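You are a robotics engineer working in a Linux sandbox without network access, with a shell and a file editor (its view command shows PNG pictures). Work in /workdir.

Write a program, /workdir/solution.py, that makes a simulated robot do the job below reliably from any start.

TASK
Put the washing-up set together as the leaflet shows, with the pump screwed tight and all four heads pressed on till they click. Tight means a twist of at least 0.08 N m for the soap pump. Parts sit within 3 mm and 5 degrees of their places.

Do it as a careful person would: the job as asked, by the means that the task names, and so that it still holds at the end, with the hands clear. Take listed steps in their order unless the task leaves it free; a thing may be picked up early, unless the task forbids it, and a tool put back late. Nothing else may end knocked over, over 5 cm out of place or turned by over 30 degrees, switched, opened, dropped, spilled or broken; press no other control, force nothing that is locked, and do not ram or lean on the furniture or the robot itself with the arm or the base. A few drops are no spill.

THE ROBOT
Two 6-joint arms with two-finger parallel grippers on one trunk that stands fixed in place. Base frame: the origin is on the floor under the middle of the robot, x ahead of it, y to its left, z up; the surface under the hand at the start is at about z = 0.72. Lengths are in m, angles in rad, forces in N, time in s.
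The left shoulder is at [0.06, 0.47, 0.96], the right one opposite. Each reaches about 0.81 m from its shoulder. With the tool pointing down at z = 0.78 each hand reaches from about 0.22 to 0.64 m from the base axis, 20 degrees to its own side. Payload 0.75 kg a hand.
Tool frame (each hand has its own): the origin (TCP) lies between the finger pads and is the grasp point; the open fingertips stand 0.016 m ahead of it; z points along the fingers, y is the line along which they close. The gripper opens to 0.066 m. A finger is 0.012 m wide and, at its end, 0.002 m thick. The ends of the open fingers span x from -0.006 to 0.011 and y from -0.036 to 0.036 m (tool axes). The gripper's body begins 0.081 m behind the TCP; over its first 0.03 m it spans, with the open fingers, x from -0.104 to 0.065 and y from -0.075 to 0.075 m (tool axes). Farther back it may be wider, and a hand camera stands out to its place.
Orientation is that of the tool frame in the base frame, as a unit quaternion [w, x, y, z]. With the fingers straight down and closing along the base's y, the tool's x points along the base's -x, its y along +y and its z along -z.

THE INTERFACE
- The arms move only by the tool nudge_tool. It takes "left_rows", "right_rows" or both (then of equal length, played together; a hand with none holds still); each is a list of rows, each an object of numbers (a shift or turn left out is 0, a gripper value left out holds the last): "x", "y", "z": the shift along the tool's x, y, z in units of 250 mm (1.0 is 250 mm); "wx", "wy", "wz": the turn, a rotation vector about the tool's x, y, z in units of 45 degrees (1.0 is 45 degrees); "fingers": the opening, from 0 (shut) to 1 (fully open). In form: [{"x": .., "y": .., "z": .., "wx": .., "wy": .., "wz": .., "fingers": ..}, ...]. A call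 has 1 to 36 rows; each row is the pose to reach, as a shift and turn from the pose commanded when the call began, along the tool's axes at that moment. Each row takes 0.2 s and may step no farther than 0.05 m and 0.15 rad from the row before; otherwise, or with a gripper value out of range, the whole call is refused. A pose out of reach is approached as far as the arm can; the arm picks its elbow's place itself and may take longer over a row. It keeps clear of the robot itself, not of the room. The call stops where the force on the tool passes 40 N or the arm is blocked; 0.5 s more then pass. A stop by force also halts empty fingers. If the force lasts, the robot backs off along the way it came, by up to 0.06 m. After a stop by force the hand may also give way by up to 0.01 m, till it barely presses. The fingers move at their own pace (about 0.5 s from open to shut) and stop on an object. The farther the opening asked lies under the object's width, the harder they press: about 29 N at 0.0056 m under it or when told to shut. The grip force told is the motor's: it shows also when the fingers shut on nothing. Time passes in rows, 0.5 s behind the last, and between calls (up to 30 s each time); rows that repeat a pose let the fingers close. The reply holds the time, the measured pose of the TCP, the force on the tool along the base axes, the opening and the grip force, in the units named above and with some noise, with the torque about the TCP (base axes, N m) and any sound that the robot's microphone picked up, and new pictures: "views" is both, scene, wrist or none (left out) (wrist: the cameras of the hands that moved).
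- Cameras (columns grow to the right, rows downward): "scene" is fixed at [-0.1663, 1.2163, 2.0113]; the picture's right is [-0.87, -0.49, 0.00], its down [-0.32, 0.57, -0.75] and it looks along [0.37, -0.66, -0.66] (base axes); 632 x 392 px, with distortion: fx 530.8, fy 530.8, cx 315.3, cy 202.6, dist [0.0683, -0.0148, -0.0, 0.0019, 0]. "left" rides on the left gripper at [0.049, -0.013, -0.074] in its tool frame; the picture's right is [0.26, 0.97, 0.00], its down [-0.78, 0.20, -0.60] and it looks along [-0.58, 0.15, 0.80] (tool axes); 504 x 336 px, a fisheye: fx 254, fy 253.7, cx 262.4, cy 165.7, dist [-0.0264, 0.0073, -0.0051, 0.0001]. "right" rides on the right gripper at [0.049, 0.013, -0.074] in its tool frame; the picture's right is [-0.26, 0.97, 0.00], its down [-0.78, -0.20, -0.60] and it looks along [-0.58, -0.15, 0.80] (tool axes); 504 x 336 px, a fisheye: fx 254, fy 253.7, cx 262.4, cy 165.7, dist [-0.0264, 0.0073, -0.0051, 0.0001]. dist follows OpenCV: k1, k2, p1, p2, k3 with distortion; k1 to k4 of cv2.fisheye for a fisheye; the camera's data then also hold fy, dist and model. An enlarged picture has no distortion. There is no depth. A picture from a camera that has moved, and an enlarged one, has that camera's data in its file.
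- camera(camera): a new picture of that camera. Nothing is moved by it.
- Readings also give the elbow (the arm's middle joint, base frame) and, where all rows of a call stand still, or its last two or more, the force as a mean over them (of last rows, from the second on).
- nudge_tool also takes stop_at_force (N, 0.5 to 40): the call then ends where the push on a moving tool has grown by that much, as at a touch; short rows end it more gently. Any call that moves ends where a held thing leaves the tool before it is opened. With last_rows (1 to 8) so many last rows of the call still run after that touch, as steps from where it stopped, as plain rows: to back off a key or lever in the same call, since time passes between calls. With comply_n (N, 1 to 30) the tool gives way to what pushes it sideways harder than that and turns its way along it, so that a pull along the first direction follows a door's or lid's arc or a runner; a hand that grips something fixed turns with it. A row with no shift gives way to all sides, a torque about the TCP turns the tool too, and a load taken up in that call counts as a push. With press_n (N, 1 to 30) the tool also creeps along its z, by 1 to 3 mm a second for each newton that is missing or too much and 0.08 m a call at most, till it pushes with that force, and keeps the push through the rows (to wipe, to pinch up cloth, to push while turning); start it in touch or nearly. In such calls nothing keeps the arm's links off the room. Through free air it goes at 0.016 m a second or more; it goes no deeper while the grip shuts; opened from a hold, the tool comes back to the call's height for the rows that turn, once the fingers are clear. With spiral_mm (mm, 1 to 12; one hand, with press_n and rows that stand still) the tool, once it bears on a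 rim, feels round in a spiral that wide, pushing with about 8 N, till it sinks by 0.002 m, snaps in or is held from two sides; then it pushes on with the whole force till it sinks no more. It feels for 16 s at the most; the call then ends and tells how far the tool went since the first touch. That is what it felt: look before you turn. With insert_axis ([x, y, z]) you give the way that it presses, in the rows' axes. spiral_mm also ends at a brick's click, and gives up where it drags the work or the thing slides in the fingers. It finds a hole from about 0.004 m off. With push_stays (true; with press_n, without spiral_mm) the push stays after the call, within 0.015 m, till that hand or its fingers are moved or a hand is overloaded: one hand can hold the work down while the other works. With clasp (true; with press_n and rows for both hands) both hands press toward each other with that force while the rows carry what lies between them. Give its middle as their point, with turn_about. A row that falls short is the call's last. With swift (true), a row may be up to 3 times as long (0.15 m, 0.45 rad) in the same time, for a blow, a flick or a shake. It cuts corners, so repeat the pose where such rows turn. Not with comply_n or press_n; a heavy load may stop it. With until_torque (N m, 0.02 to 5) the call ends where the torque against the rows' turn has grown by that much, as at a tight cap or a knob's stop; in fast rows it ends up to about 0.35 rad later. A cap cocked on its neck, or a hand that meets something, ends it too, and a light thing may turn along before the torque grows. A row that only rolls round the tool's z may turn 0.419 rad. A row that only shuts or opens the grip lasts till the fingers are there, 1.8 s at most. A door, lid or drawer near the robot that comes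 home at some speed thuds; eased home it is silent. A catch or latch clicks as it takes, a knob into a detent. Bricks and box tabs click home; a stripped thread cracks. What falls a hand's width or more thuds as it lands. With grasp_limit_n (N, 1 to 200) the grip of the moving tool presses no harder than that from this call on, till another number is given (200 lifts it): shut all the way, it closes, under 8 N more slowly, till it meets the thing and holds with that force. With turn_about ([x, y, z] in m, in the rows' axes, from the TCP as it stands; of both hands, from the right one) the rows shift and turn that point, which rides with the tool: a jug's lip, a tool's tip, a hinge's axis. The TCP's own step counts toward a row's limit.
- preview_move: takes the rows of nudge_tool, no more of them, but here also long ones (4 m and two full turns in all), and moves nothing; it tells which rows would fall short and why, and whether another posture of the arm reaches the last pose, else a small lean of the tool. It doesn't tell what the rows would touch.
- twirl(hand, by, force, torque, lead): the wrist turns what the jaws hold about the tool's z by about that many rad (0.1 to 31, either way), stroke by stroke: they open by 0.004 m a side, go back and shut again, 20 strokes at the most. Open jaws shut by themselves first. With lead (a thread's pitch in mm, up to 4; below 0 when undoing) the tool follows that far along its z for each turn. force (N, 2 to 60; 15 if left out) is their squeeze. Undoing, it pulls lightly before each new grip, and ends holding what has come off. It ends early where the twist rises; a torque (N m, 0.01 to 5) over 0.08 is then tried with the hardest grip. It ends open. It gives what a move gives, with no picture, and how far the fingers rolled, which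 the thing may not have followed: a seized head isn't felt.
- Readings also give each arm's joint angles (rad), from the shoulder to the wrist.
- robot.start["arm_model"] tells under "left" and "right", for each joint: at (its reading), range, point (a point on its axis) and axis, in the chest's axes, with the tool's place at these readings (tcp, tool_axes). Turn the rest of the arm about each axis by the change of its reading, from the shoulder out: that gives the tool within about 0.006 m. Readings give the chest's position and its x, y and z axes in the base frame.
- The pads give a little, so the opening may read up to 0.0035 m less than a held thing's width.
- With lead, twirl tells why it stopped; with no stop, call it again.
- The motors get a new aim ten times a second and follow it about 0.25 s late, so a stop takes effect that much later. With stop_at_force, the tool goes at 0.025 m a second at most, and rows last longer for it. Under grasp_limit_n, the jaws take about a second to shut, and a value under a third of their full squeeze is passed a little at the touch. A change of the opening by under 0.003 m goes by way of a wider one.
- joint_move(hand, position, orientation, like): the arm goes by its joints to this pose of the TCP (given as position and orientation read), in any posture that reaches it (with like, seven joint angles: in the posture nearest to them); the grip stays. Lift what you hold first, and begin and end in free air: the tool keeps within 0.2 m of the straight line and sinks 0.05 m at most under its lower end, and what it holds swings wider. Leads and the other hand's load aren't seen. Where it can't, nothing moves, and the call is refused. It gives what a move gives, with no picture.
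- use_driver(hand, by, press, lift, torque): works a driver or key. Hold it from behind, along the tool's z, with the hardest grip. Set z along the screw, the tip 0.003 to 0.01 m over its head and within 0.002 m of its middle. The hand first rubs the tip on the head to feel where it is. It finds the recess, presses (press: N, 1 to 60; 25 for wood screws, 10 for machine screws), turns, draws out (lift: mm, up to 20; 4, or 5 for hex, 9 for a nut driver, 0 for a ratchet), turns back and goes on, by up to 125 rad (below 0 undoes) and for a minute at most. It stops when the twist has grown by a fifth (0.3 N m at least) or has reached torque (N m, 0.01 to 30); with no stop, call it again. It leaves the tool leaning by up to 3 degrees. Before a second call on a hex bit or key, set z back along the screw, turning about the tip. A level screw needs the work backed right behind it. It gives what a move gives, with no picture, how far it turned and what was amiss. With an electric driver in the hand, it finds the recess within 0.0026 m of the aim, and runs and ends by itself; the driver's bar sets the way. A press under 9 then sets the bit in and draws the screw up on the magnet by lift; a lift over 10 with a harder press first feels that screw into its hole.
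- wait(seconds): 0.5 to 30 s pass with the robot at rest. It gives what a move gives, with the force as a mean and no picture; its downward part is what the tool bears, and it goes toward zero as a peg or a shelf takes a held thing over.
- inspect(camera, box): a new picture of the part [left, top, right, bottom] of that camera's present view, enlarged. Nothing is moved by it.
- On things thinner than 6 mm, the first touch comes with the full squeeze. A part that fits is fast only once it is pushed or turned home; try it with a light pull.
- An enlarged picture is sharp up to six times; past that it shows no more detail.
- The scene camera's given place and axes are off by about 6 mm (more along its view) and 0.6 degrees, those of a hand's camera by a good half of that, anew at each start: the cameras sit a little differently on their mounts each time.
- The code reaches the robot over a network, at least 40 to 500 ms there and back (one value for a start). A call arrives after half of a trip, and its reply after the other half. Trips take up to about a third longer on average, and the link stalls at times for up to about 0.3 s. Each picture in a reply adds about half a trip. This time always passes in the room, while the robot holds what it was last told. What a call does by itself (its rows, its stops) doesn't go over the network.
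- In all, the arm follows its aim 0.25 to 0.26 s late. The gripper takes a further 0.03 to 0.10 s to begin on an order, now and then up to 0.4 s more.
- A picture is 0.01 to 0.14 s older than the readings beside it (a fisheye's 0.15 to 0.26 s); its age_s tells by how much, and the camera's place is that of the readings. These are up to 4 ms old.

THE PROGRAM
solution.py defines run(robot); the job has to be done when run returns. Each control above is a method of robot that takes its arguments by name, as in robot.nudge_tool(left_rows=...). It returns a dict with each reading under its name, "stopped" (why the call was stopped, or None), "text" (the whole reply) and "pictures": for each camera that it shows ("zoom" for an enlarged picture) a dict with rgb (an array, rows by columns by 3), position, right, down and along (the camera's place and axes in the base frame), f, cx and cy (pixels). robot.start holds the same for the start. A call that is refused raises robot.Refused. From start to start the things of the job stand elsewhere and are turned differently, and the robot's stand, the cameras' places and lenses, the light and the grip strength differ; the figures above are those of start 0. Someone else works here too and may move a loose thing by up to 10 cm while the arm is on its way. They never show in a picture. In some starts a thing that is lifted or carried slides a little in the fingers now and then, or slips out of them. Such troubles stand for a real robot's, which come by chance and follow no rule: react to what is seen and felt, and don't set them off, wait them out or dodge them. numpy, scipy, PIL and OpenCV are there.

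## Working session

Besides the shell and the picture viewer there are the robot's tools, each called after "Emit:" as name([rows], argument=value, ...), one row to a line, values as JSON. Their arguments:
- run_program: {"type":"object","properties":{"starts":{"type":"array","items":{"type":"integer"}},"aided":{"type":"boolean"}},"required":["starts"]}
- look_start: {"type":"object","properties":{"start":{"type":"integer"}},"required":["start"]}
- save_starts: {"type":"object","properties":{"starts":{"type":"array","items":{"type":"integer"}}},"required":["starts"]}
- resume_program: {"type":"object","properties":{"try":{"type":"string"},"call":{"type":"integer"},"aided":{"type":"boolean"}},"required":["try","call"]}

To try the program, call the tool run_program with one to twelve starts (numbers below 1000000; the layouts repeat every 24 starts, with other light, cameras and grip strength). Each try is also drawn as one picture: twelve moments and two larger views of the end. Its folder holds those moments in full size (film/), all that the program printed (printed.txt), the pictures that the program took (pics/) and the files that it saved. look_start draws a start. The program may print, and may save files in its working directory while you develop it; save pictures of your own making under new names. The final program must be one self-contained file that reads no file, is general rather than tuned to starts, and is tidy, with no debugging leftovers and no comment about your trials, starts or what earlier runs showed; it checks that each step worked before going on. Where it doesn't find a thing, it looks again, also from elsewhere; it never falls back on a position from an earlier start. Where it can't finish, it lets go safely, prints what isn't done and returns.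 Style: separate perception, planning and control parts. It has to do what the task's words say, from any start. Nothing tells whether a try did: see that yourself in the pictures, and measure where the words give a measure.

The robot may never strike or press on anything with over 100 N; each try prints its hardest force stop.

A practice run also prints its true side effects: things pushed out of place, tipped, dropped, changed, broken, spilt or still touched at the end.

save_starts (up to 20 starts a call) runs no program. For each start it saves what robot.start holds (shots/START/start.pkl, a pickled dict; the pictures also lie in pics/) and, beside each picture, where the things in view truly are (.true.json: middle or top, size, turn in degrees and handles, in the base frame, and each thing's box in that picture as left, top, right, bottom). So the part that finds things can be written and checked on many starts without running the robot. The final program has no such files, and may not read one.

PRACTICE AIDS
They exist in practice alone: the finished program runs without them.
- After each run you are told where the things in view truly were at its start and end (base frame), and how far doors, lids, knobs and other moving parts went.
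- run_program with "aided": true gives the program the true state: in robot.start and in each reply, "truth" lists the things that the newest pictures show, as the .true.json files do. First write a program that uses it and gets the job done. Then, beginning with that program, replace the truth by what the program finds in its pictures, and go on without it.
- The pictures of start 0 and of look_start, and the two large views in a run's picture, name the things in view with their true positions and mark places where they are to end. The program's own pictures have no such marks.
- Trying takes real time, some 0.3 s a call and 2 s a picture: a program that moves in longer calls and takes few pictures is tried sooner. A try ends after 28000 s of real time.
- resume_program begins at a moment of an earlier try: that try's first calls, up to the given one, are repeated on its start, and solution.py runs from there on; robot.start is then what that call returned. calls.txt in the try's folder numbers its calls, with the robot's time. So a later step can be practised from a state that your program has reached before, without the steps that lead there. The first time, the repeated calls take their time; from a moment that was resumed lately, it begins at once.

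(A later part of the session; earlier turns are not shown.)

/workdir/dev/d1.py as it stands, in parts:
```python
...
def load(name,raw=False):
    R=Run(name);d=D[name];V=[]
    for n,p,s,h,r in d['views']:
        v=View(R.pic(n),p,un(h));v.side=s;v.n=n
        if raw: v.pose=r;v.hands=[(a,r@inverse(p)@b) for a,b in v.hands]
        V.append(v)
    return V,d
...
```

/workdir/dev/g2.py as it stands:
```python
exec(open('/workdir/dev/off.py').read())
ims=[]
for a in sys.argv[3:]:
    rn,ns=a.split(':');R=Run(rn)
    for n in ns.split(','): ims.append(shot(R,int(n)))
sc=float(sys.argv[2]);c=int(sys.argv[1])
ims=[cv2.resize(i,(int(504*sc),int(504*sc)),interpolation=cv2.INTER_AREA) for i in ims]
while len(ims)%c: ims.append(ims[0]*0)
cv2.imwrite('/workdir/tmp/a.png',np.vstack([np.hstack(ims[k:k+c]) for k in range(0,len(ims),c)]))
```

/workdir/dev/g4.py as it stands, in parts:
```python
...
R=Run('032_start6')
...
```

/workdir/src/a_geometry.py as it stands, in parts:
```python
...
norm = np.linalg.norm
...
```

Emit:
run_program(starts=[10,11,12,13,14,15,16,18], aided=true)

```text
start 10: the program ran to its end; ended at 2014 s after 1083 calls; force stops 0; side effects: none; picture: runs/033_start10/film.png
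truly, at the start (base frame, m): stone sink stand middle [0.531, -0.003, 0.748], turned -3.0 degrees; white sponge holder middle [0.56, 0.465, 0.757], turned -88.0 degrees; green divider middle [0.442, 0.225, 0.768], turned -90.0 degrees; green divider middle [0.502, 0.225, 0.768], turned -90.0 degrees; green soap dispenser middle [0.49, 0.09, 0.759], turned -93.0 degrees; pink sponge block middle [0.366, 0.257, 0.734], turned -114.0 degrees; blue scouring block middle [0.295, 0.169, 0.762], turned -101.0 degrees; teal tipped brush handle middle [0.645, -0.385, 0.784], turned -90.0 degrees; orange tipped brush handle middle [0.645, -0.225, 0.784], turned -90.0 degrees; purple tipped brush handle middle [0.645, -0.305, 0.784], turned -90.0 degrees; soap pump middle [0.637, 0.447, 0.735], turned -156.0 degrees; pump head middle [0.579, 0.23, 0.739], turned 63.0 degrees; teal bottle brush head middle [0.38, -0.232, 0.755], turned 30.0 degrees; orange pot brush head middle [0.621, -0.48, 0.745], turned -140.0 degrees; purple sponge head middle [0.524, -0.472, 0.753], turned -114.0 degrees; walnut drying board middle [0.55, -0.305, 0.737], turned -90.0 degrees
truly, at the end (base frame, m): stone sink stand middle [0.329, 0.017, 0.748], turned 2.0 degrees; white sponge holder middle [0.329, -0.011, 0.763], turned 2.0 degrees; green divider middle [0.357, -0.01, 0.775], turned -88.0 degrees; green divider middle [0.318, -0.012, 0.775], turned -88.0 degrees; green soap dispenser middle [0.292, -0.012, 0.786], turned -178.0 degrees; pink sponge block middle [0.337, -0.011, 0.778], turned 2.0 degrees; blue scouring block middle [0.375, -0.009, 0.778], turned 2.0 degrees; teal tipped brush handle middle [0.263, 0.06, 0.795], turned -27.0 degrees; orange tipped brush handle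 middle [0.327, 0.062, 0.795], turned -59.0 degrees; purple tipped brush handle middle [0.392, 0.064, 0.795], turned -46.0 degrees; soap pump middle [0.292, -0.012, 0.807], turned -38.0 degrees; pump head middle [0.292, -0.023, 0.864], turned 3.0 degrees; teal bottle brush head middle [0.263, 0.06, 0.875], turned 76.0 degrees; orange pot brush head middle [0.327, 0.062, 0.866], turned -100.0 degrees; purple sponge head middle [0.392, 0.064, 0.873], turned -37.0 degrees; beech drying board middle [0.55, 0.295, 0.749], turned -90.0 degrees
Trouble: a move ended early: stopped in row 21 (left hand): the held thing left the tool; the commanded pose is now the measured one.
The washing-up set is put together.
calls 1083 real 2042 in calls 1710 cpu 229

start 11: the program ran to its end; ended at 1765 s after 1101 calls; force stops 0; side effects: none; picture: runs/033_start11/film.png
truly, at the start (base frame, m): stone sink stand middle [0.542, -0.017, 0.748], turned 77.0 degrees; white sponge holder middle [0.715, 0.32, 0.757], turned 116.0 degrees; green divider middle [0.443, 0.225, 0.768], turned -90.0 degrees; green divider middle [0.502, 0.225, 0.768], turned -90.0 degrees; green soap dispenser middle [0.324, 0.325, 0.744], turned 12.0 degrees; pink sponge block middle [0.34, 0.017, 0.762], turned 86.0 degrees; blue scouring block middle [0.412, 0.088, 0.762], turned 86.0 degrees; teal tipped brush handle middle [0.645, -0.385, 0.784], turned -90.0 degrees; orange tipped brush handle middle [0.645, -0.225, 0.784], turned -90.0 degrees; purple tipped brush handle middle [0.645, -0.305, 0.784], turned -90.0 degrees; soap pump middle [0.566, 0.137, 0.734], turned -41.0 degrees; pump head middle [0.577, 0.456, 0.73], turned 15.0 degrees; teal bottle brush head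 middle [0.626, -0.456, 0.755], turned -179.0 degrees; orange pot brush head middle [0.506, -0.345, 0.754], turned 170.0 degrees; purple sponge head middle [0.433, -0.37, 0.762], turned 104.0 degrees; walnut drying board middle [0.55, -0.305, 0.737], turned -90.0 degrees
truly, at the end (base frame, m): stone sink stand middle [0.328, 0.032, 0.748], turned 82.0 degrees; white sponge holder middle [0.354, 0.028, 0.763], turned 82.0 degrees; green divider middle [0.352, 0.017, 0.775], turned -8.0 degrees; green divider middle [0.358, 0.055, 0.775], turned -8.0 degrees; green soap dispenser middle [0.348, -0.011, 0.786], turned 82.0 degrees; pink sponge block middle [0.354, 0.036, 0.778], turned 82.0 degrees; blue scouring block middle [0.36, 0.074, 0.778], turned 82.0 degrees; teal tipped brush handle middle [0.274, -0.026, 0.795], turned -42.0 degrees; orange tipped brush handle middle [0.283, 0.038, 0.795], turned -65.0 degrees; purple tipped brush handle middle [0.291, 0.103, 0.795], turned -55.0 degrees; soap pump middle [0.348, -0.011, 0.807], turned -58.0 degrees; pump head middle [0.359, -0.012, 0.864], turned 83.0 degrees; teal bottle brush head middle [0.274, -0.026, 0.875], turned -112.0 degrees; orange pot brush head middle [0.283, 0.038, 0.865], turned -120.0 degrees; purple sponge head middle [0.292, 0.103, 0.873], turned 107.0 degrees; beech drying board middle [0.549, 0.295, 0.749], turned -90.0 degrees
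Trouble: a move ended early: stopped in row 15 (left hand): the held thing left the tool; the commanded pose is now the measured one.
The washing-up set is put together.
calls 1101 real 1824 in calls 1512 cpu 209

start 12: the program ran to its end; ended at 1642 s after 1078 calls; force stops 0; side effects: none; picture: runs/033_start12/film.png
truly, at the start (base frame, m): stone sink stand middle [0.453, -0.134, 0.748], turned -81.0 degrees; white sponge holder middle [0.635, 0.225, 0.76], turned -94.0 degrees; green divider middle [0.493, 0.125, 0.768], turned -90.0 degrees; green divider middle [0.552, 0.125, 0.768], turned -90.0 degrees; green soap dispenser middle [0.542, 0.398, 0.744], turned 159.0 degrees; pink sponge block middle [0.327, 0.189, 0.762], turned 87.0 degrees; blue scouring block middle [0.481, 0.244, 0.771], turned 102.0 degrees; teal tipped brush handle middle [0.695, -0.485, 0.784], turned -90.0 degrees; orange tipped brush handle middle [0.695, -0.325, 0.784], turned -90.0 degrees; purple tipped brush handle middle [0.695, -0.405, 0.784], turned -90.0 degrees; soap pump middle [0.415, 0.13, 0.735], turned -113.0 degrees; pump head middle [0.442, 0.068, 0.73], turned 5.0 degrees; teal bottle brush head middle [0.461, -0.318, 0.764], turned -52.0 degrees; orange pot brush head middle [0.598, -0.317, 0.754], turned 91.0 degrees; purple sponge head middle [0.755, -0.526, 0.753], turned -102.0 degrees; beech drying board middle [0.6, 0.195, 0.749], turned -90.0 degrees
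truly, at the end (base frame, m): stone sink stand middle [0.321, -0.017, 0.748], turned -59.0 degrees; white sponge holder middle [0.298, -0.029, 0.763], turned -59.0 degrees; green divider middle [0.313, -0.053, 0.775], turned -149.0 degrees; green divider middle [0.292, -0.019, 0.775], turned -149.0 degrees; green soap dispenser middle [0.277, 0.004, 0.786], turned 120.0 degrees; pink sponge block middle [0.304, -0.036, 0.778], turned 121.0 degrees; blue scouring block middle [0.323, -0.071, 0.778], turned 121.0 degrees; teal tipped brush handle middle [0.327, 0.062, 0.795], turned -64.0 degrees; orange tipped brush handle middle [0.36, 0.006, 0.795], turned -19.0 degrees; purple tipped brush handle middle [0.394, -0.05, 0.795], turned -43.0 degrees; soap pump middle [0.277, 0.004, 0.807], turned -6.0 degrees; pump head middle [0.268, -0.001, 0.864], turned -59.0 degrees; teal bottle brush head middle [0.327, 0.062, 0.875], turned -79.0 degrees; orange pot brush head middle [0.36, 0.006, 0.865], turned 164.0 degrees; purple sponge head middle [0.394, -0.05, 0.873], turned -28.0 degrees; walnut drying board middle [0.6, -0.405, 0.737], turned -90.0 degrees
The washing-up set is put together.
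calls 1078 real 1769 in calls 1474 cpu 187

start 13: the program ran to its end; ended at 1556 s after 1022 calls; force stops 0; side effects: none; picture: runs/033_start13/film.png
truly, at the start (base frame, m): stone sink stand middle [0.547, 0.01, 0.748], turned 93.0 degrees; white sponge holder middle [0.704, 0.371, 0.757], turned -91.0 degrees; green divider middle [0.442, 0.225, 0.768], turned -90.0 degrees; green divider middle [0.502, 0.225, 0.768], turned -90.0 degrees; green soap dispenser middle [0.495, 0.391, 0.779], turned 118.0 degrees; pink sponge block middle [0.619, 0.361, 0.771], turned -43.0 degrees; blue scouring block middle [0.416, 0.098, 0.762], turned -110.0 degrees; teal tipped brush handle middle [0.645, -0.385, 0.784], turned -90.0 degrees; orange tipped brush handle middle [0.645, -0.225, 0.784], turned -90.0 degrees; purple tipped brush handle middle [0.645, -0.305, 0.784], turned -90.0 degrees; soap pump middle [0.347, 0.123, 0.735], turned -84.0 degrees; pump head middle [0.608, 0.234, 0.739], turned 51.0 degrees; teal bottle brush head middle [0.32, -0.362, 0.738], turned 94.0 degrees; orange pot brush head middle [0.506, -0.34, 0.754], turned -27.0 degrees; purple sponge head middle [0.383, -0.132, 0.753], turned -172.0 degrees; walnut drying board middle [0.55, -0.305, 0.737], turned -90.0 degrees
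truly, at the end (base frame, m): stone sink stand middle [0.299, 0.026, 0.748], turned 101.0 degrees; white sponge holder middle [0.325, 0.031, 0.763], turned 101.0 degrees; green divider middle [0.328, 0.02, 0.775], turned 11.0 degrees; green divider middle [0.32, 0.057, 0.775], turned 11.0 degrees; green soap dispenser middle [0.333, -0.009, 0.786], turned 11.0 degrees; pink sponge block middle [0.323, 0.038, 0.778], turned -79.0 degrees; blue scouring block middle [0.316, 0.077, 0.778], turned 101.0 degrees; teal tipped brush handle middle [0.267, -0.046, 0.795], turned -36.0 degrees; orange tipped brush handle middle [0.255, 0.017, 0.795], turned -48.0 degrees; purple tipped brush handle middle [0.243, 0.081, 0.795], turned -34.0 degrees; soap pump middle [0.333, -0.009, 0.807], turned -14.0 degrees; pump head middle [0.343, -0.007, 0.864], turned 101.0 degrees; teal bottle brush head middle [0.267, -0.046, 0.875], turned 87.0 degrees; orange pot brush head middle [0.255, 0.018, 0.865], turned 26.0 degrees; purple sponge head middle [0.243, 0.082, 0.873], turned -133.0 degrees; beech drying board middle [0.55, 0.295, 0.749], turned -90.0 degrees
Trouble: the teal head does not click.
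The washing-up set is put together.
calls 1022 real 1746 in calls 1442 cpu 191

start 14: the program ran to its end; ended at 1908 s after 1188 calls; force stops 0; side effects: none; picture: runs/033_start14/film.png
truly, at the start (base frame, m): stone sink stand middle [0.41, -0.148, 0.748], turned -12.0 degrees; white sponge holder middle [0.605, 0.14, 0.76], turned 53.0 degrees; green divider middle [0.443, 0.125, 0.768], turned -90.0 degrees; green divider middle [0.502, 0.125, 0.768], turned -90.0 degrees; green soap dispenser middle [0.562, 0.317, 0.779], turned 138.0 degrees; pink sponge block middle [0.715, 0.189, 0.762], turned -79.0 degrees; blue scouring block middle [0.351, 0.141, 0.734], turned 10.0 degrees; teal tipped brush handle middle [0.645, -0.485, 0.784], turned -90.0 degrees; orange tipped brush handle middle [0.645, -0.325, 0.784], turned -90.0 degrees; purple tipped brush handle middle [0.645, -0.405, 0.784], turned -90.0 degrees; soap pump middle [0.48, 0.047, 0.739], turned 52.0 degrees; pump head middle [0.374, 0.312, 0.73], turned 36.0 degrees; teal bottle brush head middle [0.57, -0.216, 0.755], turned 113.0 degrees; orange pot brush head middle [0.624, -0.568, 0.745], turned -105.0 degrees; purple sponge head middle [0.456, -0.3, 0.762], turned 11.0 degrees; walnut drying board middle [0.55, -0.405, 0.737], turned -90.0 degrees
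truly, at the end (base frame, m): stone sink stand middle [0.337, -0.012, 0.748], turned -18.0 degrees; white sponge holder middle [0.329, -0.039, 0.763], turned -18.0 degrees; green divider middle [0.318, -0.035, 0.775], turned -109.0 degrees; green divider middle [0.354, -0.048, 0.775], turned -108.0 degrees; green soap dispenser middle [0.293, -0.028, 0.786], turned 161.0 degrees; pink sponge block middle [0.338, -0.042, 0.778], turned 162.0 degrees; blue scouring block middle [0.374, -0.054, 0.778], turned 162.0 degrees; teal tipped brush handle middle [0.289, 0.051, 0.795], turned -10.0 degrees; orange tipped brush handle middle [0.351, 0.031, 0.795], turned -83.0 degrees; purple tipped brush handle middle [0.413, 0.01, 0.795], turned -32.0 degrees; soap pump middle [0.293, -0.028, 0.807], turned -31.0 degrees; pump head middle [0.29, -0.037, 0.864], turned -18.0 degrees; teal bottle brush head middle [0.289, 0.051, 0.875], turned 158.0 degrees; orange pot brush head middle [0.351, 0.031, 0.865], turned 30.0 degrees; purple sponge head middle [0.413, 0.01, 0.873], turned 152.0 degrees; walnut drying board middle [0.55, -0.405, 0.737], turned -90.0 degrees
The dispenser sits 2.0 mm and 0.4 degrees from its place.
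The dispenser sits 2.2 mm and 1.0 degrees from its place.
The washing-up set is put together.
calls 1188 real 2048 in calls 1733 cpu 202

start 15: the program ran to its end; ended at 1512 s after 1003 calls; force stops 0; side effects: none; picture: runs/033_start15/film.png
truly, at the start (base frame, m): stone sink stand middle [0.532, 0.007, 0.748], turned -94.0 degrees; white sponge holder middle [0.749, 0.304, 0.756], turned 31.0 degrees; green divider middle [0.443, 0.225, 0.768], turned -90.0 degrees; green divider middle [0.502, 0.225, 0.768], turned -90.0 degrees; green soap dispenser middle [0.601, 0.418, 0.779], turned -109.0 degrees; pink sponge block middle [0.296, 0.213, 0.762], turned 84.0 degrees; blue scouring block middle [0.448, 0.362, 0.771], turned 12.0 degrees; teal tipped brush handle middle [0.645, -0.385, 0.784], turned -90.0 degrees; orange tipped brush handle middle [0.645, -0.225, 0.784], turned -90.0 degrees; purple tipped brush handle middle [0.645, -0.305, 0.784], turned -90.0 degrees; soap pump middle [0.541, 0.466, 0.736], turned -158.0 degrees; pump head middle [0.409, 0.047, 0.73], turned -3.0 degrees; teal bottle brush head middle [0.347, -0.072, 0.755], turned -73.0 degrees; orange pot brush head middle [0.57, -0.339, 0.754], turned 90.0 degrees; purple sponge head middle [0.427, -0.334, 0.762], turned -158.0 degrees; beech drying board middle [0.55, 0.295, 0.749], turned -90.0 degrees
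truly, at the end (base frame, m): stone sink stand middle [0.309, 0.003, 0.748], turned -88.0 degrees; white sponge holder middle [0.283, 0.002, 0.763], turned -88.0 degrees; green divider middle [0.283, 0.013, 0.775], turned 2.0 degrees; green divider middle [0.283, -0.026, 0.775], turned 2.0 degrees; green soap dispenser middle [0.281, 0.04, 0.786], turned -178.0 degrees; pink sponge block middle [0.282, -0.007, 0.778], turned 92.0 degrees; blue scouring block middle [0.284, -0.045, 0.778], turned -89.0 degrees; teal tipped brush handle middle [0.352, 0.07, 0.795], turned -12.0 degrees; purple tipped brush handle middle [0.357, -0.06, 0.795], turned -41.0 degrees; soap pump middle [0.281, 0.04, 0.807], turned -112.0 degrees; pump head middle [0.271, 0.04, 0.864], turned -88.0 degrees; teal bottle brush head middle [0.352, 0.07, 0.875], turned -133.0 degrees; orange pot brush head middle [0.354, 0.004, 0.866], turned 137.0 degrees; purple sponge head middle [0.357, -0.059, 0.873], turned -106.0 degrees; walnut drying board middle [0.55, -0.305, 0.737], turned -90.0 degrees; beech drying board middle [0.55, 0.295, 0.749], turned -90.0 degrees
The washing-up set is put together.
calls 1003 real 1664 in calls 1383 cpu 181

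start 16: the program ran to its end; ended at 1449 s after 948 calls; force stops 0; side effects: none; picture: runs/033_start16/film.png
truly, at the start (base frame, m): stone sink stand middle [0.527, -0.003, 0.748], turned -136.0 degrees; white sponge holder middle [0.656, 0.417, 0.76], turned -111.0 degrees; green divider middle [0.442, 0.225, 0.768], turned -90.0 degrees; green divider middle [0.502, 0.225, 0.768], turned -90.0 degrees; green soap dispenser middle [0.481, 0.479, 0.77], turned 137.0 degrees; pink sponge block middle [0.663, 0.298, 0.771], turned 165.0 degrees; blue scouring block middle [0.334, 0.208, 0.762], turned -106.0 degrees; teal tipped brush handle middle [0.645, -0.385, 0.784], turned -90.0 degrees; orange tipped brush handle middle [0.645, -0.225, 0.784], turned -90.0 degrees; purple tipped brush handle middle [0.645, -0.305, 0.784], turned -90.0 degrees; soap pump middle [0.37, 0.314, 0.735], turned 23.0 degrees; pump head middle [0.562, 0.408, 0.739], turned 89.0 degrees; teal bottle brush head middle [0.429, -0.377, 0.764], turned 141.0 degrees; orange pot brush head middle [0.513, -0.229, 0.754], turned 128.0 degrees; purple sponge head middle [0.475, -0.466, 0.753], turned -147.0 degrees; beech drying board middle [0.55, 0.295, 0.749], turned -90.0 degrees
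truly, at the end (base frame, m): stone sink stand middle [0.348, -0.015, 0.748], turned -146.0 degrees; white sponge holder middle [0.333, 0.009, 0.763], turned -146.0 degrees; green divider middle [0.342, 0.015, 0.775], turned -56.0 degrees; green divider middle [0.311, -0.006, 0.775], turned -56.0 degrees; green soap dispenser middle [0.365, 0.029, 0.786], turned -146.0 degrees; pink sponge block middle [0.327, 0.005, 0.778], turned -146.0 degrees; blue scouring block middle [0.295, -0.018, 0.778], turned -146.0 degrees; teal tipped brush handle middle [0.427, -0.016, 0.795], turned -55.0 degrees; orange tipped brush handle middle [0.373, -0.052, 0.795], turned -58.0 degrees; purple tipped brush handle middle [0.319, -0.089, 0.795], turned -61.0 degrees; soap pump middle [0.365, 0.029, 0.807], turned -42.0 degrees; pump head middle [0.359, 0.038, 0.864], turned -147.0 degrees; teal bottle brush head middle [0.427, -0.016, 0.875], turned -142.0 degrees; orange pot brush head middle [0.373, -0.052, 0.865], turned 143.0 degrees; purple sponge head middle [0.319, -0.088, 0.873], turned -100.0 degrees; beech drying board middle [0.55, 0.295, 0.749], turned -90.0 degrees
The washing-up set is put together.
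calls 948 real 1579 in calls 1317 cpu 163

start 18: the program ran to its end; ended at 1700 s after 966 calls; force stops 0; side effects: none; picture: runs/033_start18/film.png
truly, at the start (base frame, m): stone sink stand middle [0.45, 0.012, 0.748], turned -89.0 degrees; white sponge holder middle [0.653, 0.397, 0.76], turned -73.0 degrees; green divider middle [0.443, 0.225, 0.768], turned -90.0 degrees; green divider middle [0.502, 0.225, 0.768], turned -90.0 degrees; green soap dispenser middle [0.542, 0.498, 0.77], turned -61.0 degrees; pink sponge block middle [0.759, 0.313, 0.762], turned -135.0 degrees; blue scouring block middle [0.519, 0.289, 0.771], turned 59.0 degrees; teal tipped brush handle middle [0.645, -0.385, 0.784], turned -90.0 degrees; orange tipped brush handle middle [0.645, -0.225, 0.784], turned -90.0 degrees; purple tipped brush handle middle [0.645, -0.305, 0.784], turned -90.0 degrees; soap pump middle [0.502, 0.344, 0.743], turned -73.0 degrees; pump head middle [0.372, 0.41, 0.73], turned -104.0 degrees; teal bottle brush head middle [0.504, -0.125, 0.737], turned -1.0 degrees; orange pot brush head middle [0.388, -0.158, 0.745], turned -172.0 degrees; purple sponge head middle [0.63, -0.497, 0.739], turned -175.0 degrees; beech drying board middle [0.55, 0.295, 0.749], turned -90.0 degrees
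truly, at the end (base frame, m): stone sink stand middle [0.305, -0.003, 0.748], turned -81.0 degrees; white sponge holder middle [0.279, -0.007, 0.763], turned -81.0 degrees; green divider middle [0.276, 0.003, 0.775], turned 9.0 degrees; green divider middle [0.283, -0.035, 0.775], turned 9.0 degrees; green soap dispenser middle [0.272, 0.03, 0.786], turned -171.0 degrees; pink sponge block middle [0.279, -0.016, 0.778], turned -81.0 degrees; blue scouring block middle [0.286, -0.054, 0.778], turned -81.0 degrees; teal tipped brush handle middle [0.339, 0.069, 0.795], turned -33.0 degrees; orange tipped brush handle middle [0.349, 0.004, 0.795], turned -31.0 degrees; purple tipped brush handle middle [0.36, -0.059, 0.795], turned -66.0 degrees; soap pump middle [0.272, 0.03, 0.807], turned -80.0 degrees; pump head middle [0.261, 0.029, 0.864], turned -82.0 degrees; teal bottle brush head middle [0.339, 0.068, 0.875], turned -67.0 degrees; orange pot brush head middle [0.349, 0.004, 0.865], turned -143.0 degrees; purple sponge head middle [0.36, -0.06, 0.873], turned -105.0 degrees; walnut drying board middle [0.55, -0.305, 0.737], turned -90.0 degrees
The washing-up set is put together.
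calls 966 real 1768 in calls 1512 cpu 157
```

```bash
cd /workdir; cat dev/tm.py | head -20; ls runs/033_start10; cat > dev/sc.py <<'E'
# worst true errors per run (needs aided log or true_end text)
import sys,pickle,glob,os,re,numpy as np
G={'white sponge holder':[(0,-27,763,0,360)],'green divider':[(-11,-27,775,90,180),(28,-27,775,90,180)],'green soap dispenser':[(-39,-27,786,0,90)],'soap pump':[(-39,-27,807,0,0)],'pump head':[(-39,-37.4,864,0,360)],
'blue scouring block':[(47.5,-27,778,0,180)],'pink sponge block':[(8.5,-27,778,0,180)],'teal tipped brush handle':[(-65,45,795,0,0)],'orange tipped brush handle':[(0,45,795,0,0)],'purple tipped brush handle':[(65,45,795,0,0)],
'teal bottle brush head':[(-65,45,875,0,0)],'orange pot brush head':[(0,45,865.5,0,0)],'purple sponge head':[(65,45,873,0,0)]}
def score(T):
    S=T['stone sink stand'][0];a=np.radians(S['yaw']);R=np.array([[np.cos(a),np.sin(a)],[-np.sin(a),np.cos(a)]]);out=[]
    for n,gs in G.items():
        if n not in T: out.append((0,0,n+' unseen'));continue
        for g in gs:
            es=[]
            for t in T[n]:
                p=np.r_[R@np.subtract(t['centre'],S['centre'])[:2],t['centre'][2]]*1000
                y=abs((t['yaw']-S['yaw']-g[3]+g[4]/2)%g[4]-g[4]/2) if g[4] else 0;tl=t.get('tilt',0)
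                es.append((np.linalg.norm(p-g[:3]),np.hypot(y,min(tl,180-tl)),n+(' FLIP' if tl>90 else '')))
            out.append(min(es))
    return out
for pat in sys.argv[1:]:
  for d in sorted(glob.glob('/workdir/runs/'+pat),key=lambda d:(d.split('_')[0],int(d.split('start')[1]))):
    T={}
    for e in pickle.load(open(d+'/log.pkl','rb')):
        if e[0]=='call' and e[4].get('truth'):
            s={}
            for t in e[4]['truth']: s.setdefault(t['name'],[]).append(t)
            T.update({k:v for k,v in s.items() if len(v)>=len(T.get(k,[]))})
    o=score(T);print(os.path.basename(d),' | '.join(f'{e[2]} {e[0]:.1f}' for e in sorted(o)[::-1][:3]),'| angle %.0f'%max(e[1] for e in o),[e[2] for e in o if 'FLIP' in e[2] or 'unseen' in e[2]])
E
python dev/sc.py '032*' '033*'
```

```text
"true misfits at the end of aided runs"
exec(open('/workdir/dev/off.py').read())
for rn in runs(sys.argv[1]):
    T=Run(rn).truth();st=true_entry(STAND,T);S=pose(rot_z(st['yaw']*DEG),st['centre']);print(rn,st)
    for seat in LEAFLET:
        for t in T.get(TRUE_NAMES[seat.part.name],[]):
            l=apply(inverse(S),t['centre'])/MM
            if norm(l[:2])<100: print('  ',seat.part.name,l[:2].round(1),t['centre'][2],'yaw',round(wrap(t['yaw']-st['yaw'],360),1),'tilt',t.get('tilt'),t['size'])
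calls.txt
film
film.png
log.pkl
notes.txt
pics
printed.txt
solution.py
032_start0 teal bottle brush head 2.2 | blue scouring block 1.7 | pink sponge block 1.6 | angle 2 []
032_start2 pink sponge block 1.7 | teal bottle brush head 1.3 | green divider 1.3 | angle 1 []
032_start4 green divider 2.2 | blue scouring block 1.4 | orange pot brush head 1.3 | angle 1 []
032_start5 green divider 1.5 | orange pot brush head 1.5 | green divider 1.5 | angle 2 ['blue scouring block FLIP']
032_start6 orange pot brush head 566.4 | purple sponge head 452.7 | green divider 1.9 | angle 2 []
032_start8 teal tipped brush handle 595.0 | orange pot brush head 574.5 | purple sponge head 559.6 | angle 1 ['blue scouring block FLIP']
032_start9 pump head 2.7 | soap pump 1.6 | green soap dispenser 1.6 | angle 2 ['blue scouring block FLIP']
032_start13 purple tipped brush handle 569.2 | teal tipped brush handle 518.2 | orange tipped brush handle 468.1 | angle 137 []
033_start10 blue scouring block 2.5 | pink sponge block FLIP 1.9 | green divider 1.9 | angle 1 ['pink sponge block FLIP']
033_start11 pink sponge block 2.0 | blue scouring block 1.9 | purple tipped brush handle 1.5 | angle 1 []
033_start12 pink sponge block 2.8 | green divider 2.5 | green divider 2.0 | angle 1 []
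033_start13 soap pump 1.9 | green soap dispenser 1.9 | pump head 1.9 | angle 1 []
033_start14 green soap dispenser 2.8 | soap pump 2.8 | pump head 2.2 | angle 1 ['pink sponge block FLIP']
033_start15 purple sponge head 1.6 | green divider 1.4 | soap pump 1.1 | angle 2 []
033_start16 pink sponge block 2.6 | green divider 2.6 | blue scouring block 1.9 | angle 1 []
033_start18 soap pump 1.3 | green soap dispenser 1.3 | purple tipped brush handle 1.2 | angle 1 ['pink sponge block FLIP']
```

```bash
cd /workdir && for r in 10 11 12 13 14 15 16 18; do echo "== $r"; grep "PLAN\|HANDOVER\|TROUBLE\|ADJUST\|VIEW none\|ROUTE.*None" runs/033_start$r/notes.txt | sed 's/  */ /g; s/\[ /[/g; s/PLAN //; s/ exact//; s/p\[0 0 /p[/; s/a move ended early.*the held/held/; s/; the commanded.*//' | tr '\n' ';' | cut -c1-1500; echo; done
```

```text
== 10
[130] dispenser aside 1.8 l p[73] a100 t10;[181] holder 0.3 l p[46] a0 t5;[194] TROUBLE held thing left the tool;[214] holder 0.1 r p[46] a0 t0;[253] divider 1 0.2 l p[67] a0 t4;[274] VIEW none;[300] divider 2 0.2 l p[67] a10 t11;[348] dispenser 2.0 l p[45] a110 t20;[362] HANDOVER 1.7 r p[73] a0 t44;[409] pump 2.2 l p[85] a40 t48;[455] pump 0.8 r p[-3 0 86] a0 t1;[597] dispenser 0.4 l p[73] a0 t0;[608] ADJUST dispenser;[630] pump head 0.8 l p[12] a10 t7;[673] blue block 1.1 l p[72] a0 t0;[721] pink block 2.1 l p[72] a70 t21;[734] HANDOVER 1.8 r p[72] a0 t46;[811] teal handle 0.2 r p[86] a10 t10;[864] orange handle 0.4 r p[86] a20 t20;[906] purple handle 0.3 r p[86] a20 t20;[949] teal head 0.1 r p[38] a10 t10;[990] orange head 0.6 r p[30] a10 t11;[1029] purple head 0.9 r p[36] a20 t20;

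== 11
[74] blue block aside 0.1 l p[72] a0 t0;[104] pink block aside 0.1 r p[72] a10 t10;[157] holder none;[157] holder aside 2.2 l p[67 0 51] a40 t33;[189] holder 0.1 l p[46] a0 t0;[201] TROUBLE held thing left the tool;[220] holder none;[220] holder aside none;[220] holder aside 4.8 l p[67 1 52] a51 t42;[249] holder 0.1 l p[46] a0 t0;[285] divider 1 0.1 l p[67] a0 t3;[335] divider 2 0.1 l p[67] a0 t5;[389] dispenser 1.9 l p[45] a100 t10;[401] HANDOVER 1.8 r p[73] a10 t45;[446] pump 3.2 l p[62] a90 t15;[458] HANDOVER 2.5 r p[85] a10 t59;[502] pump 0.8 r p[-3 0 86] a0 t1;[633] dispenser 0.4 r p[73] a0 t0;[643] ADJUST dispenser;[667] pump head 0.9 l p[12] a10 t9;[715] blue block 0.2 l p[72] a0 t0;[758] pink block 0.9 r p[72] a10 t10;[821] teal handle 0.1 r p[86] a10 t10;[865] orange handle 0.3 r p[86] a20 t20;[910] purple handle 0.2 r p[86] a20 t20;[929] VIEW none;[966] teal head 0.1 r p[38] a10 t10;[1007] orange head 0.1 r p[30] a10 t10;[1053] purple head 0.4 r p[36] a20 t19;

== 12
[74] pump head aside 1.6 l p[0 -10 16] a0 t3;[138] holder 5.0 l p[-35 0 46] a40 t40;[138] holder aside 2.2 l p[-67 0 51] a10 t10;[166] holder 0.3 l p[46] a0 t0;[202] divider 1 0.4 l p[67] a10 t11;[253] divider 2 0.8 l p[67] a10 t10;[277] VIEW none;[305] dispenser 2.0 l p[45] a100 t10;[318] HANDOVER 1.7 r p[73] a0 t51;[361] dispenser 0.2 l p[73] a0 t0;[374] ADJUST dispenser;[395] pump 2.8 l p[62] a100 t11;[407] HANDOVER 2.4 r p[85] a10 t44;[456] pump 0.9 l p[-3 0 86] a0 t0;[580] dispenser 0.4 l p[73] a0 t0;[591] ADJUST dispenser;[615] pump head 0.7 l p[12] a0 t2;[658] blue block 1.6 l p[72] a10 t10;[719] pink block 0.4 l p[72] a0 t0;[776] pink block 0.4 l p[72] a0 t2;[786] ADJUST pink block;[790] VIEW none;[814] teal handle 0.3 r p[86] a20 t20;[859] orange handle 0.5 r p[86] a30 t30;[900] purple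 handle 0.3 r p[86] a20 t20;[943] teal head 0.4 r p[38] a20 t20;[988] orange head 0.1 r p[30] a10 t10;[1026] purple head 1.4 r p[36] a40 t39;

== 13
[73] blue block aside 0.1 l p[72] a0 t0;[100] pump aside 0.4 l p[85] a90 t3;[150] holder none;[150] holder aside 3.5 l p[-67 0 51] a40 t26;[178] holder 0.1 l p[46] a0 t1;[211] divider 1 0.2 l p[67] a0 t3;[258] divider 2 0.2 l p[67] a0 t4;[306] dispenser 0.2 l p[73] a0 t0;[352] pump 2.6 l p[85] a50 t39;[397] pump 0.7 r p[-3 0 86] a0 t1;[518] dispenser 0.4 r p[73] a0 t0;[530] ADJUST dispenser;[547] pump head 1.4 l p[12] a10 t8;[595] blue block 0.2 l p[72] a0 t0;[640] pink block 0.3 l p[72] a10 t10;[709] teal handle 0.2 r p[86] a20 t20;[747] orange handle 0.5 r p[86] a20 t20;[764] VIEW none;[792] purple handle 0.2 r p[86] a20 t20;[809] VIEW none;[833] teal head 1.9 r p[38] a110 t20;[846] HANDOVER 1.8 l p[54] a10 t75;[891] TROUBLE the teal head does not click;[927] orange head 0.0 r p[30] a0 t0;[968] purple head 0.2 r p[36] a10 t10;

== 14
[74] pump aside 1.3 l p[62] a110 t18;[123] holder none;[123] holder aside 2.7 l p[-67 0 51] a20 t20;[150] holder 0.3 l p[46] a10 t10;[186] divider 1 0.2 l p[67] a10 t10;[234] divider 2 0.4 l p[67] a20 t20;[280] dispenser 0.2 l p[73] a0 t0;[339] pump 2.6 l p[85] a60 t30;[376] pump 0.8 r p[-3 0 86] a0 t1;[504] dispenser 0.4 l p[73] a0 t0;[517] ADJUST dispenser;[534] pump head 0.8 l p[12] a0 t1;[576] blue block 2.0 l p[72] a70 t20;[589] HANDOVER 1.8 r p[72] a0 t44;[637] pink block 3.0 l p[72] a60 t60;[650] HANDOVER 1.8 r p[13] a180 t54;[704] dispenser 1.9 r p[73] a40 t42;[717] ADJUST dispenser;[733] dispenser 1.9 r p[73] a40 t41;[745] ADJUST dispenser;[776] dispenser 2.2 r p[73] a40 t39;[788] ADJUST dispenser;[802] dispenser 1.8 r p[73] a40 t40;[813] ADJUST dispenser;[842] dispenser 1.9 r p[73] a40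 t42;[855] ADJUST dispenser;[890] pink block 0.5 r p[72] a10 t10;[901] ADJUST pink block;[926] teal handle 0.1 r p[86] a10 t10;[968] orange handle 0.3 r p[86] a20 t20;[1011] purple handle 0.2 r p[86] a20 t20;[1053] teal head 0.1 r p[38] a10 t10;[1098] orange head 0.4 r p[30] a20 t20;[1139] purple head 0.6 r p[36] a20 t20;[1179] dispenser none;

== 15
[74] teal head aside 0.1 r p[38] a0 t0;[104] pump head aside 0.9 l p[12] a0 t2;[155] holder none;[155] holder aside 4.5 l p[-67 0 51] a40 t38;[179] holder 0.1 l p[46] a0 t9;[215] divider 1 0.2 l p[67] a0 t3;[261] divider 2 0.2 l p[67] a0 t4;[305] dispenser 0.2 l p[73] a0 t0;[357] pump 3.0 l p[62] a100 t11;[369] HANDOVER 2.4 r p[85] a10 t58;[413] pump 0.9 l p[-3 0 86] a0 t0;[555] dispenser 0.4 l p[73] a0 t0;[566] ADJUST dispenser;[583] pump head 0.8 l p[12] a0 t1;[630] blue block 0.6 l p[72] a0 t0;[646] VIEW none;[682] pink block 0.2 l p[72] a0 t0;[698] VIEW none;[741] teal handle 0.3 r p[86] a20 t20;[793] orange handle 0.4 r p[86] a20 t20;[833] purple handle 0.2 r p[86] a20 t20;[872] teal head 0.4 r p[38] a20 t20;[913] orange head 0.1 r p[30] a10 t10;[953] purple head 0.0 r p[36] a0 t1;

== 16
[96] holder 1.2 l p[46] a20 t20;[139] divider 1 0.1 l p[67] a0 t4;[185] divider 2 0.1 l p[67] a0 t4;[237] dispenser 0.2 l p[73] a0 t0;[285] pump 3.0 l p[62] a90 t1;[297] HANDOVER 2.5 r p[85] a20 t61;[343] pump 1.0 l p[-3 0 86] a0 t1;[471] dispenser 0.5 l p[73] a0 t0;[481] ADJUST dispenser;[499] pump head none;[499] pump head aside 1.3 l p[12] a0 t3;[527] pump head 0.9 l p[12] a0 t2;[567] blue block 0.3 l p[72] a0 t0;[613] pink block 0.6 l p[72] a20 t20;[688] teal handle 0.2 r p[86] a10 t10;[732] orange handle 0.3 r p[86] a20 t20;[771] purple handle 0.2 r p[86] a20 t20;[811] teal head 0.2 r p[38] a10 t10;[855] orange head 0.0 r p[30] a0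 t0;[894] purple head 0.0 r p[36] a0 t2;

== 18
[94] holder 0.9 l p[46] a20 t20;[140] divider 1 0.2 l p[67] a0 t3;[188] divider 2 0.3 l p[67] a0 t4;[235] dispenser 0.1 l p[73] a0 t0;[283] pump 2.5 l p[85] a40 t49;[318] pump 0.9 l p[-3 0 86] a0 t0;[480] dispenser 0.4 l p[73] a0 t0;[490] ADJUST dispenser;[510] pump head 0.7 l p[12] a10 t8;[551] blue block 0.8 l p[72] a0 t0;[567] VIEW none;[601] pink block 3.1 l p[72] a60 t60;[613] HANDOVER 1.7 r p[13] a180 t54;[684] teal handle 0.3 r p[86] a20 t20;[725] orange handle 0.3 r p[86] a20 t20;[765] purple handle 0.2 r p[86] a20 t20;[804] teal head 1.9 r p[38] a100 t10;[817] HANDOVER 1.8 l p[54] a0 t51;[861] orange head 0.1 r p[30] a10 t10;[899] purple head 2.2 r p[10] a100 t8;[911] HANDOVER 1.8 l p[36] a20 t60;
```

```bash
cd /workdir; python - <<'E'
import glob,json
for s in range(20):
    T={}
    for f in glob.glob(f'/workdir/shots/{s}/pics/*.true.json'):
        j=json.load(open(f)); j=j if isinstance(j,list) else j.get('things',j)
        for t in j: T[t['name']]=t
    print(s,[(n.split()[0]+n.split()[-1][0],t.get('tilt')) for n,t in T.items() if t.get('tilt',0)>8 and 'pump'!=n.split()[-1]])
E
```

```text
0 [('greend', 90), ('purpleh', 91)]
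1 [('blueb', 90)]
2 [('greend', 10), ('pumph', 29), ('orangeh', 180)]
3 [('pinkb', 90), ('blueb', 90)]
4 [('tealh', 90)]
5 [('blueb', 90)]
6 []
7 [('pumph', 29), ('purpleh', 180)]
8 [('blueb', 90)]
9 [('blueb', 90)]
10 [('greend', 74), ('pinkb', 90)]
11 [('greend', 90)]
12 [('greend', 90)]
13 [('whiteh', 14), ('tealh', 90)]
14 [('blueb', 90)]
15 []
16 []
17 [('pinkb', 90), ('pumph', 30), ('orangeh', 180), ('purpleh', 91)]
18 [('tealh', 90), ('purpleh', 91)]
19 [('greend', 90)]
```

```bash
cd /workdir && grep "see . pink" runs/033_start10/notes.txt | head -12 | cut -c1-30 | tr '\n' ' '; grep "see . blue" runs/033_start14/notes.txt | head -12 | cut -c1-30 | tr '\n' ' '; python dev/g2.py 3 0.85 033_start10:719,721,737 033_start14:574,576,592
```

```text
[721]   see l pink block q 0.9 [723]   see l pink block q 0.9 [729]   see l pink block q 0.9 [733]   see l pink block q 0.9 [734]   see l pink block q 0.9 [736]   see l pink block q 0.9 [738]   see r pink block q 0.9 [743]   see r pink block q 0.9 [748]   see r pink block q 0.8 [750]   see r pink block q 0.9 [752]   see l pink block q 0.9 [754]   see l pink block q 0.9 [576]   see l blue block q 0.9 [578]   see l blue block q 0.9 [584]   see l blue block q 0.9 [588]   see l blue block q 0.9 [589]   see l blue block q 0.9 [591]   see l blue block q 0.9 [593]   see r blue block q 0.9 [598]   see r blue block q 0.9 [603]   see r blue block q 0.9 [605]   see r blue block q 0.9 [607]   see l blue block q 0.9 [609]   see l blue block q 0.9 Traceback (most recent call last):
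  File "/workdir/dev/g2.py", line 5, in <module>
    for n in ns.split(','): ims.append(shot(R,int(n)))
                                       ~~~~^^^^^^^^^^
  File "<string>", line 41, in shot
  File "<string>", line 15, in pic
KeyError: 'zoom'
```

View /workdir/tmp/a.png

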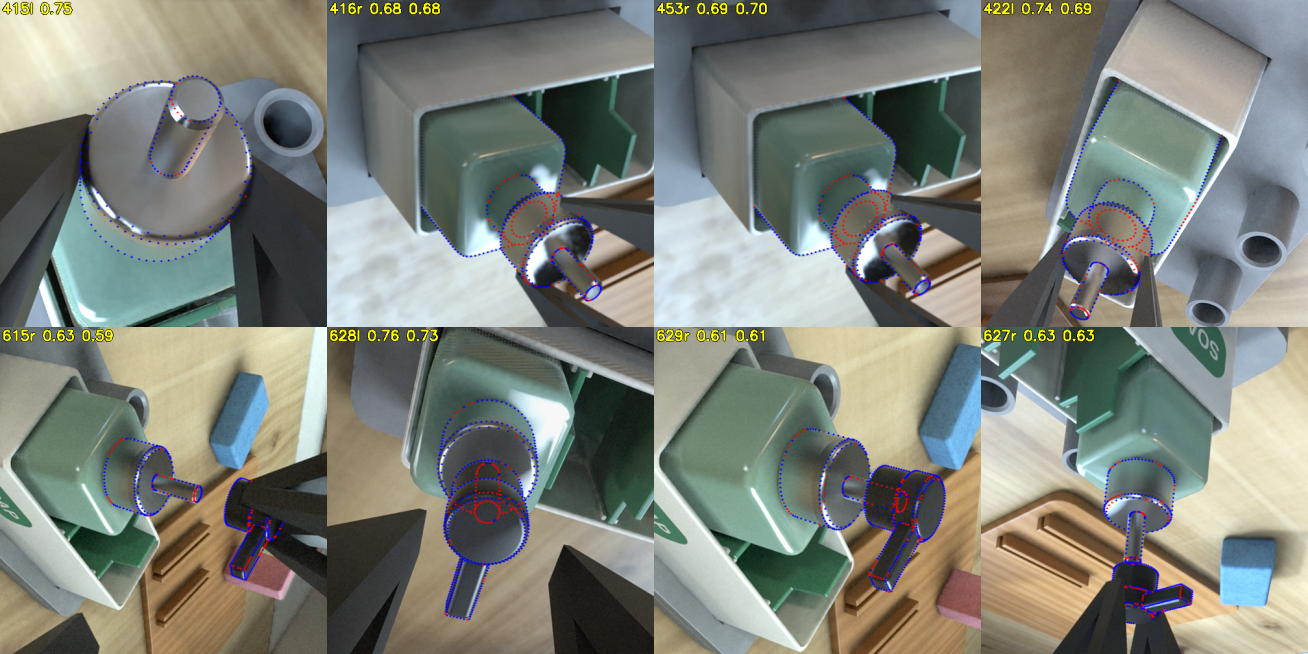

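```bash
cd /workdir && python dev/g2.py 3 0.8 033_start10:721,738,752 033_start14:576,593,607
```

```text
(no output)
```

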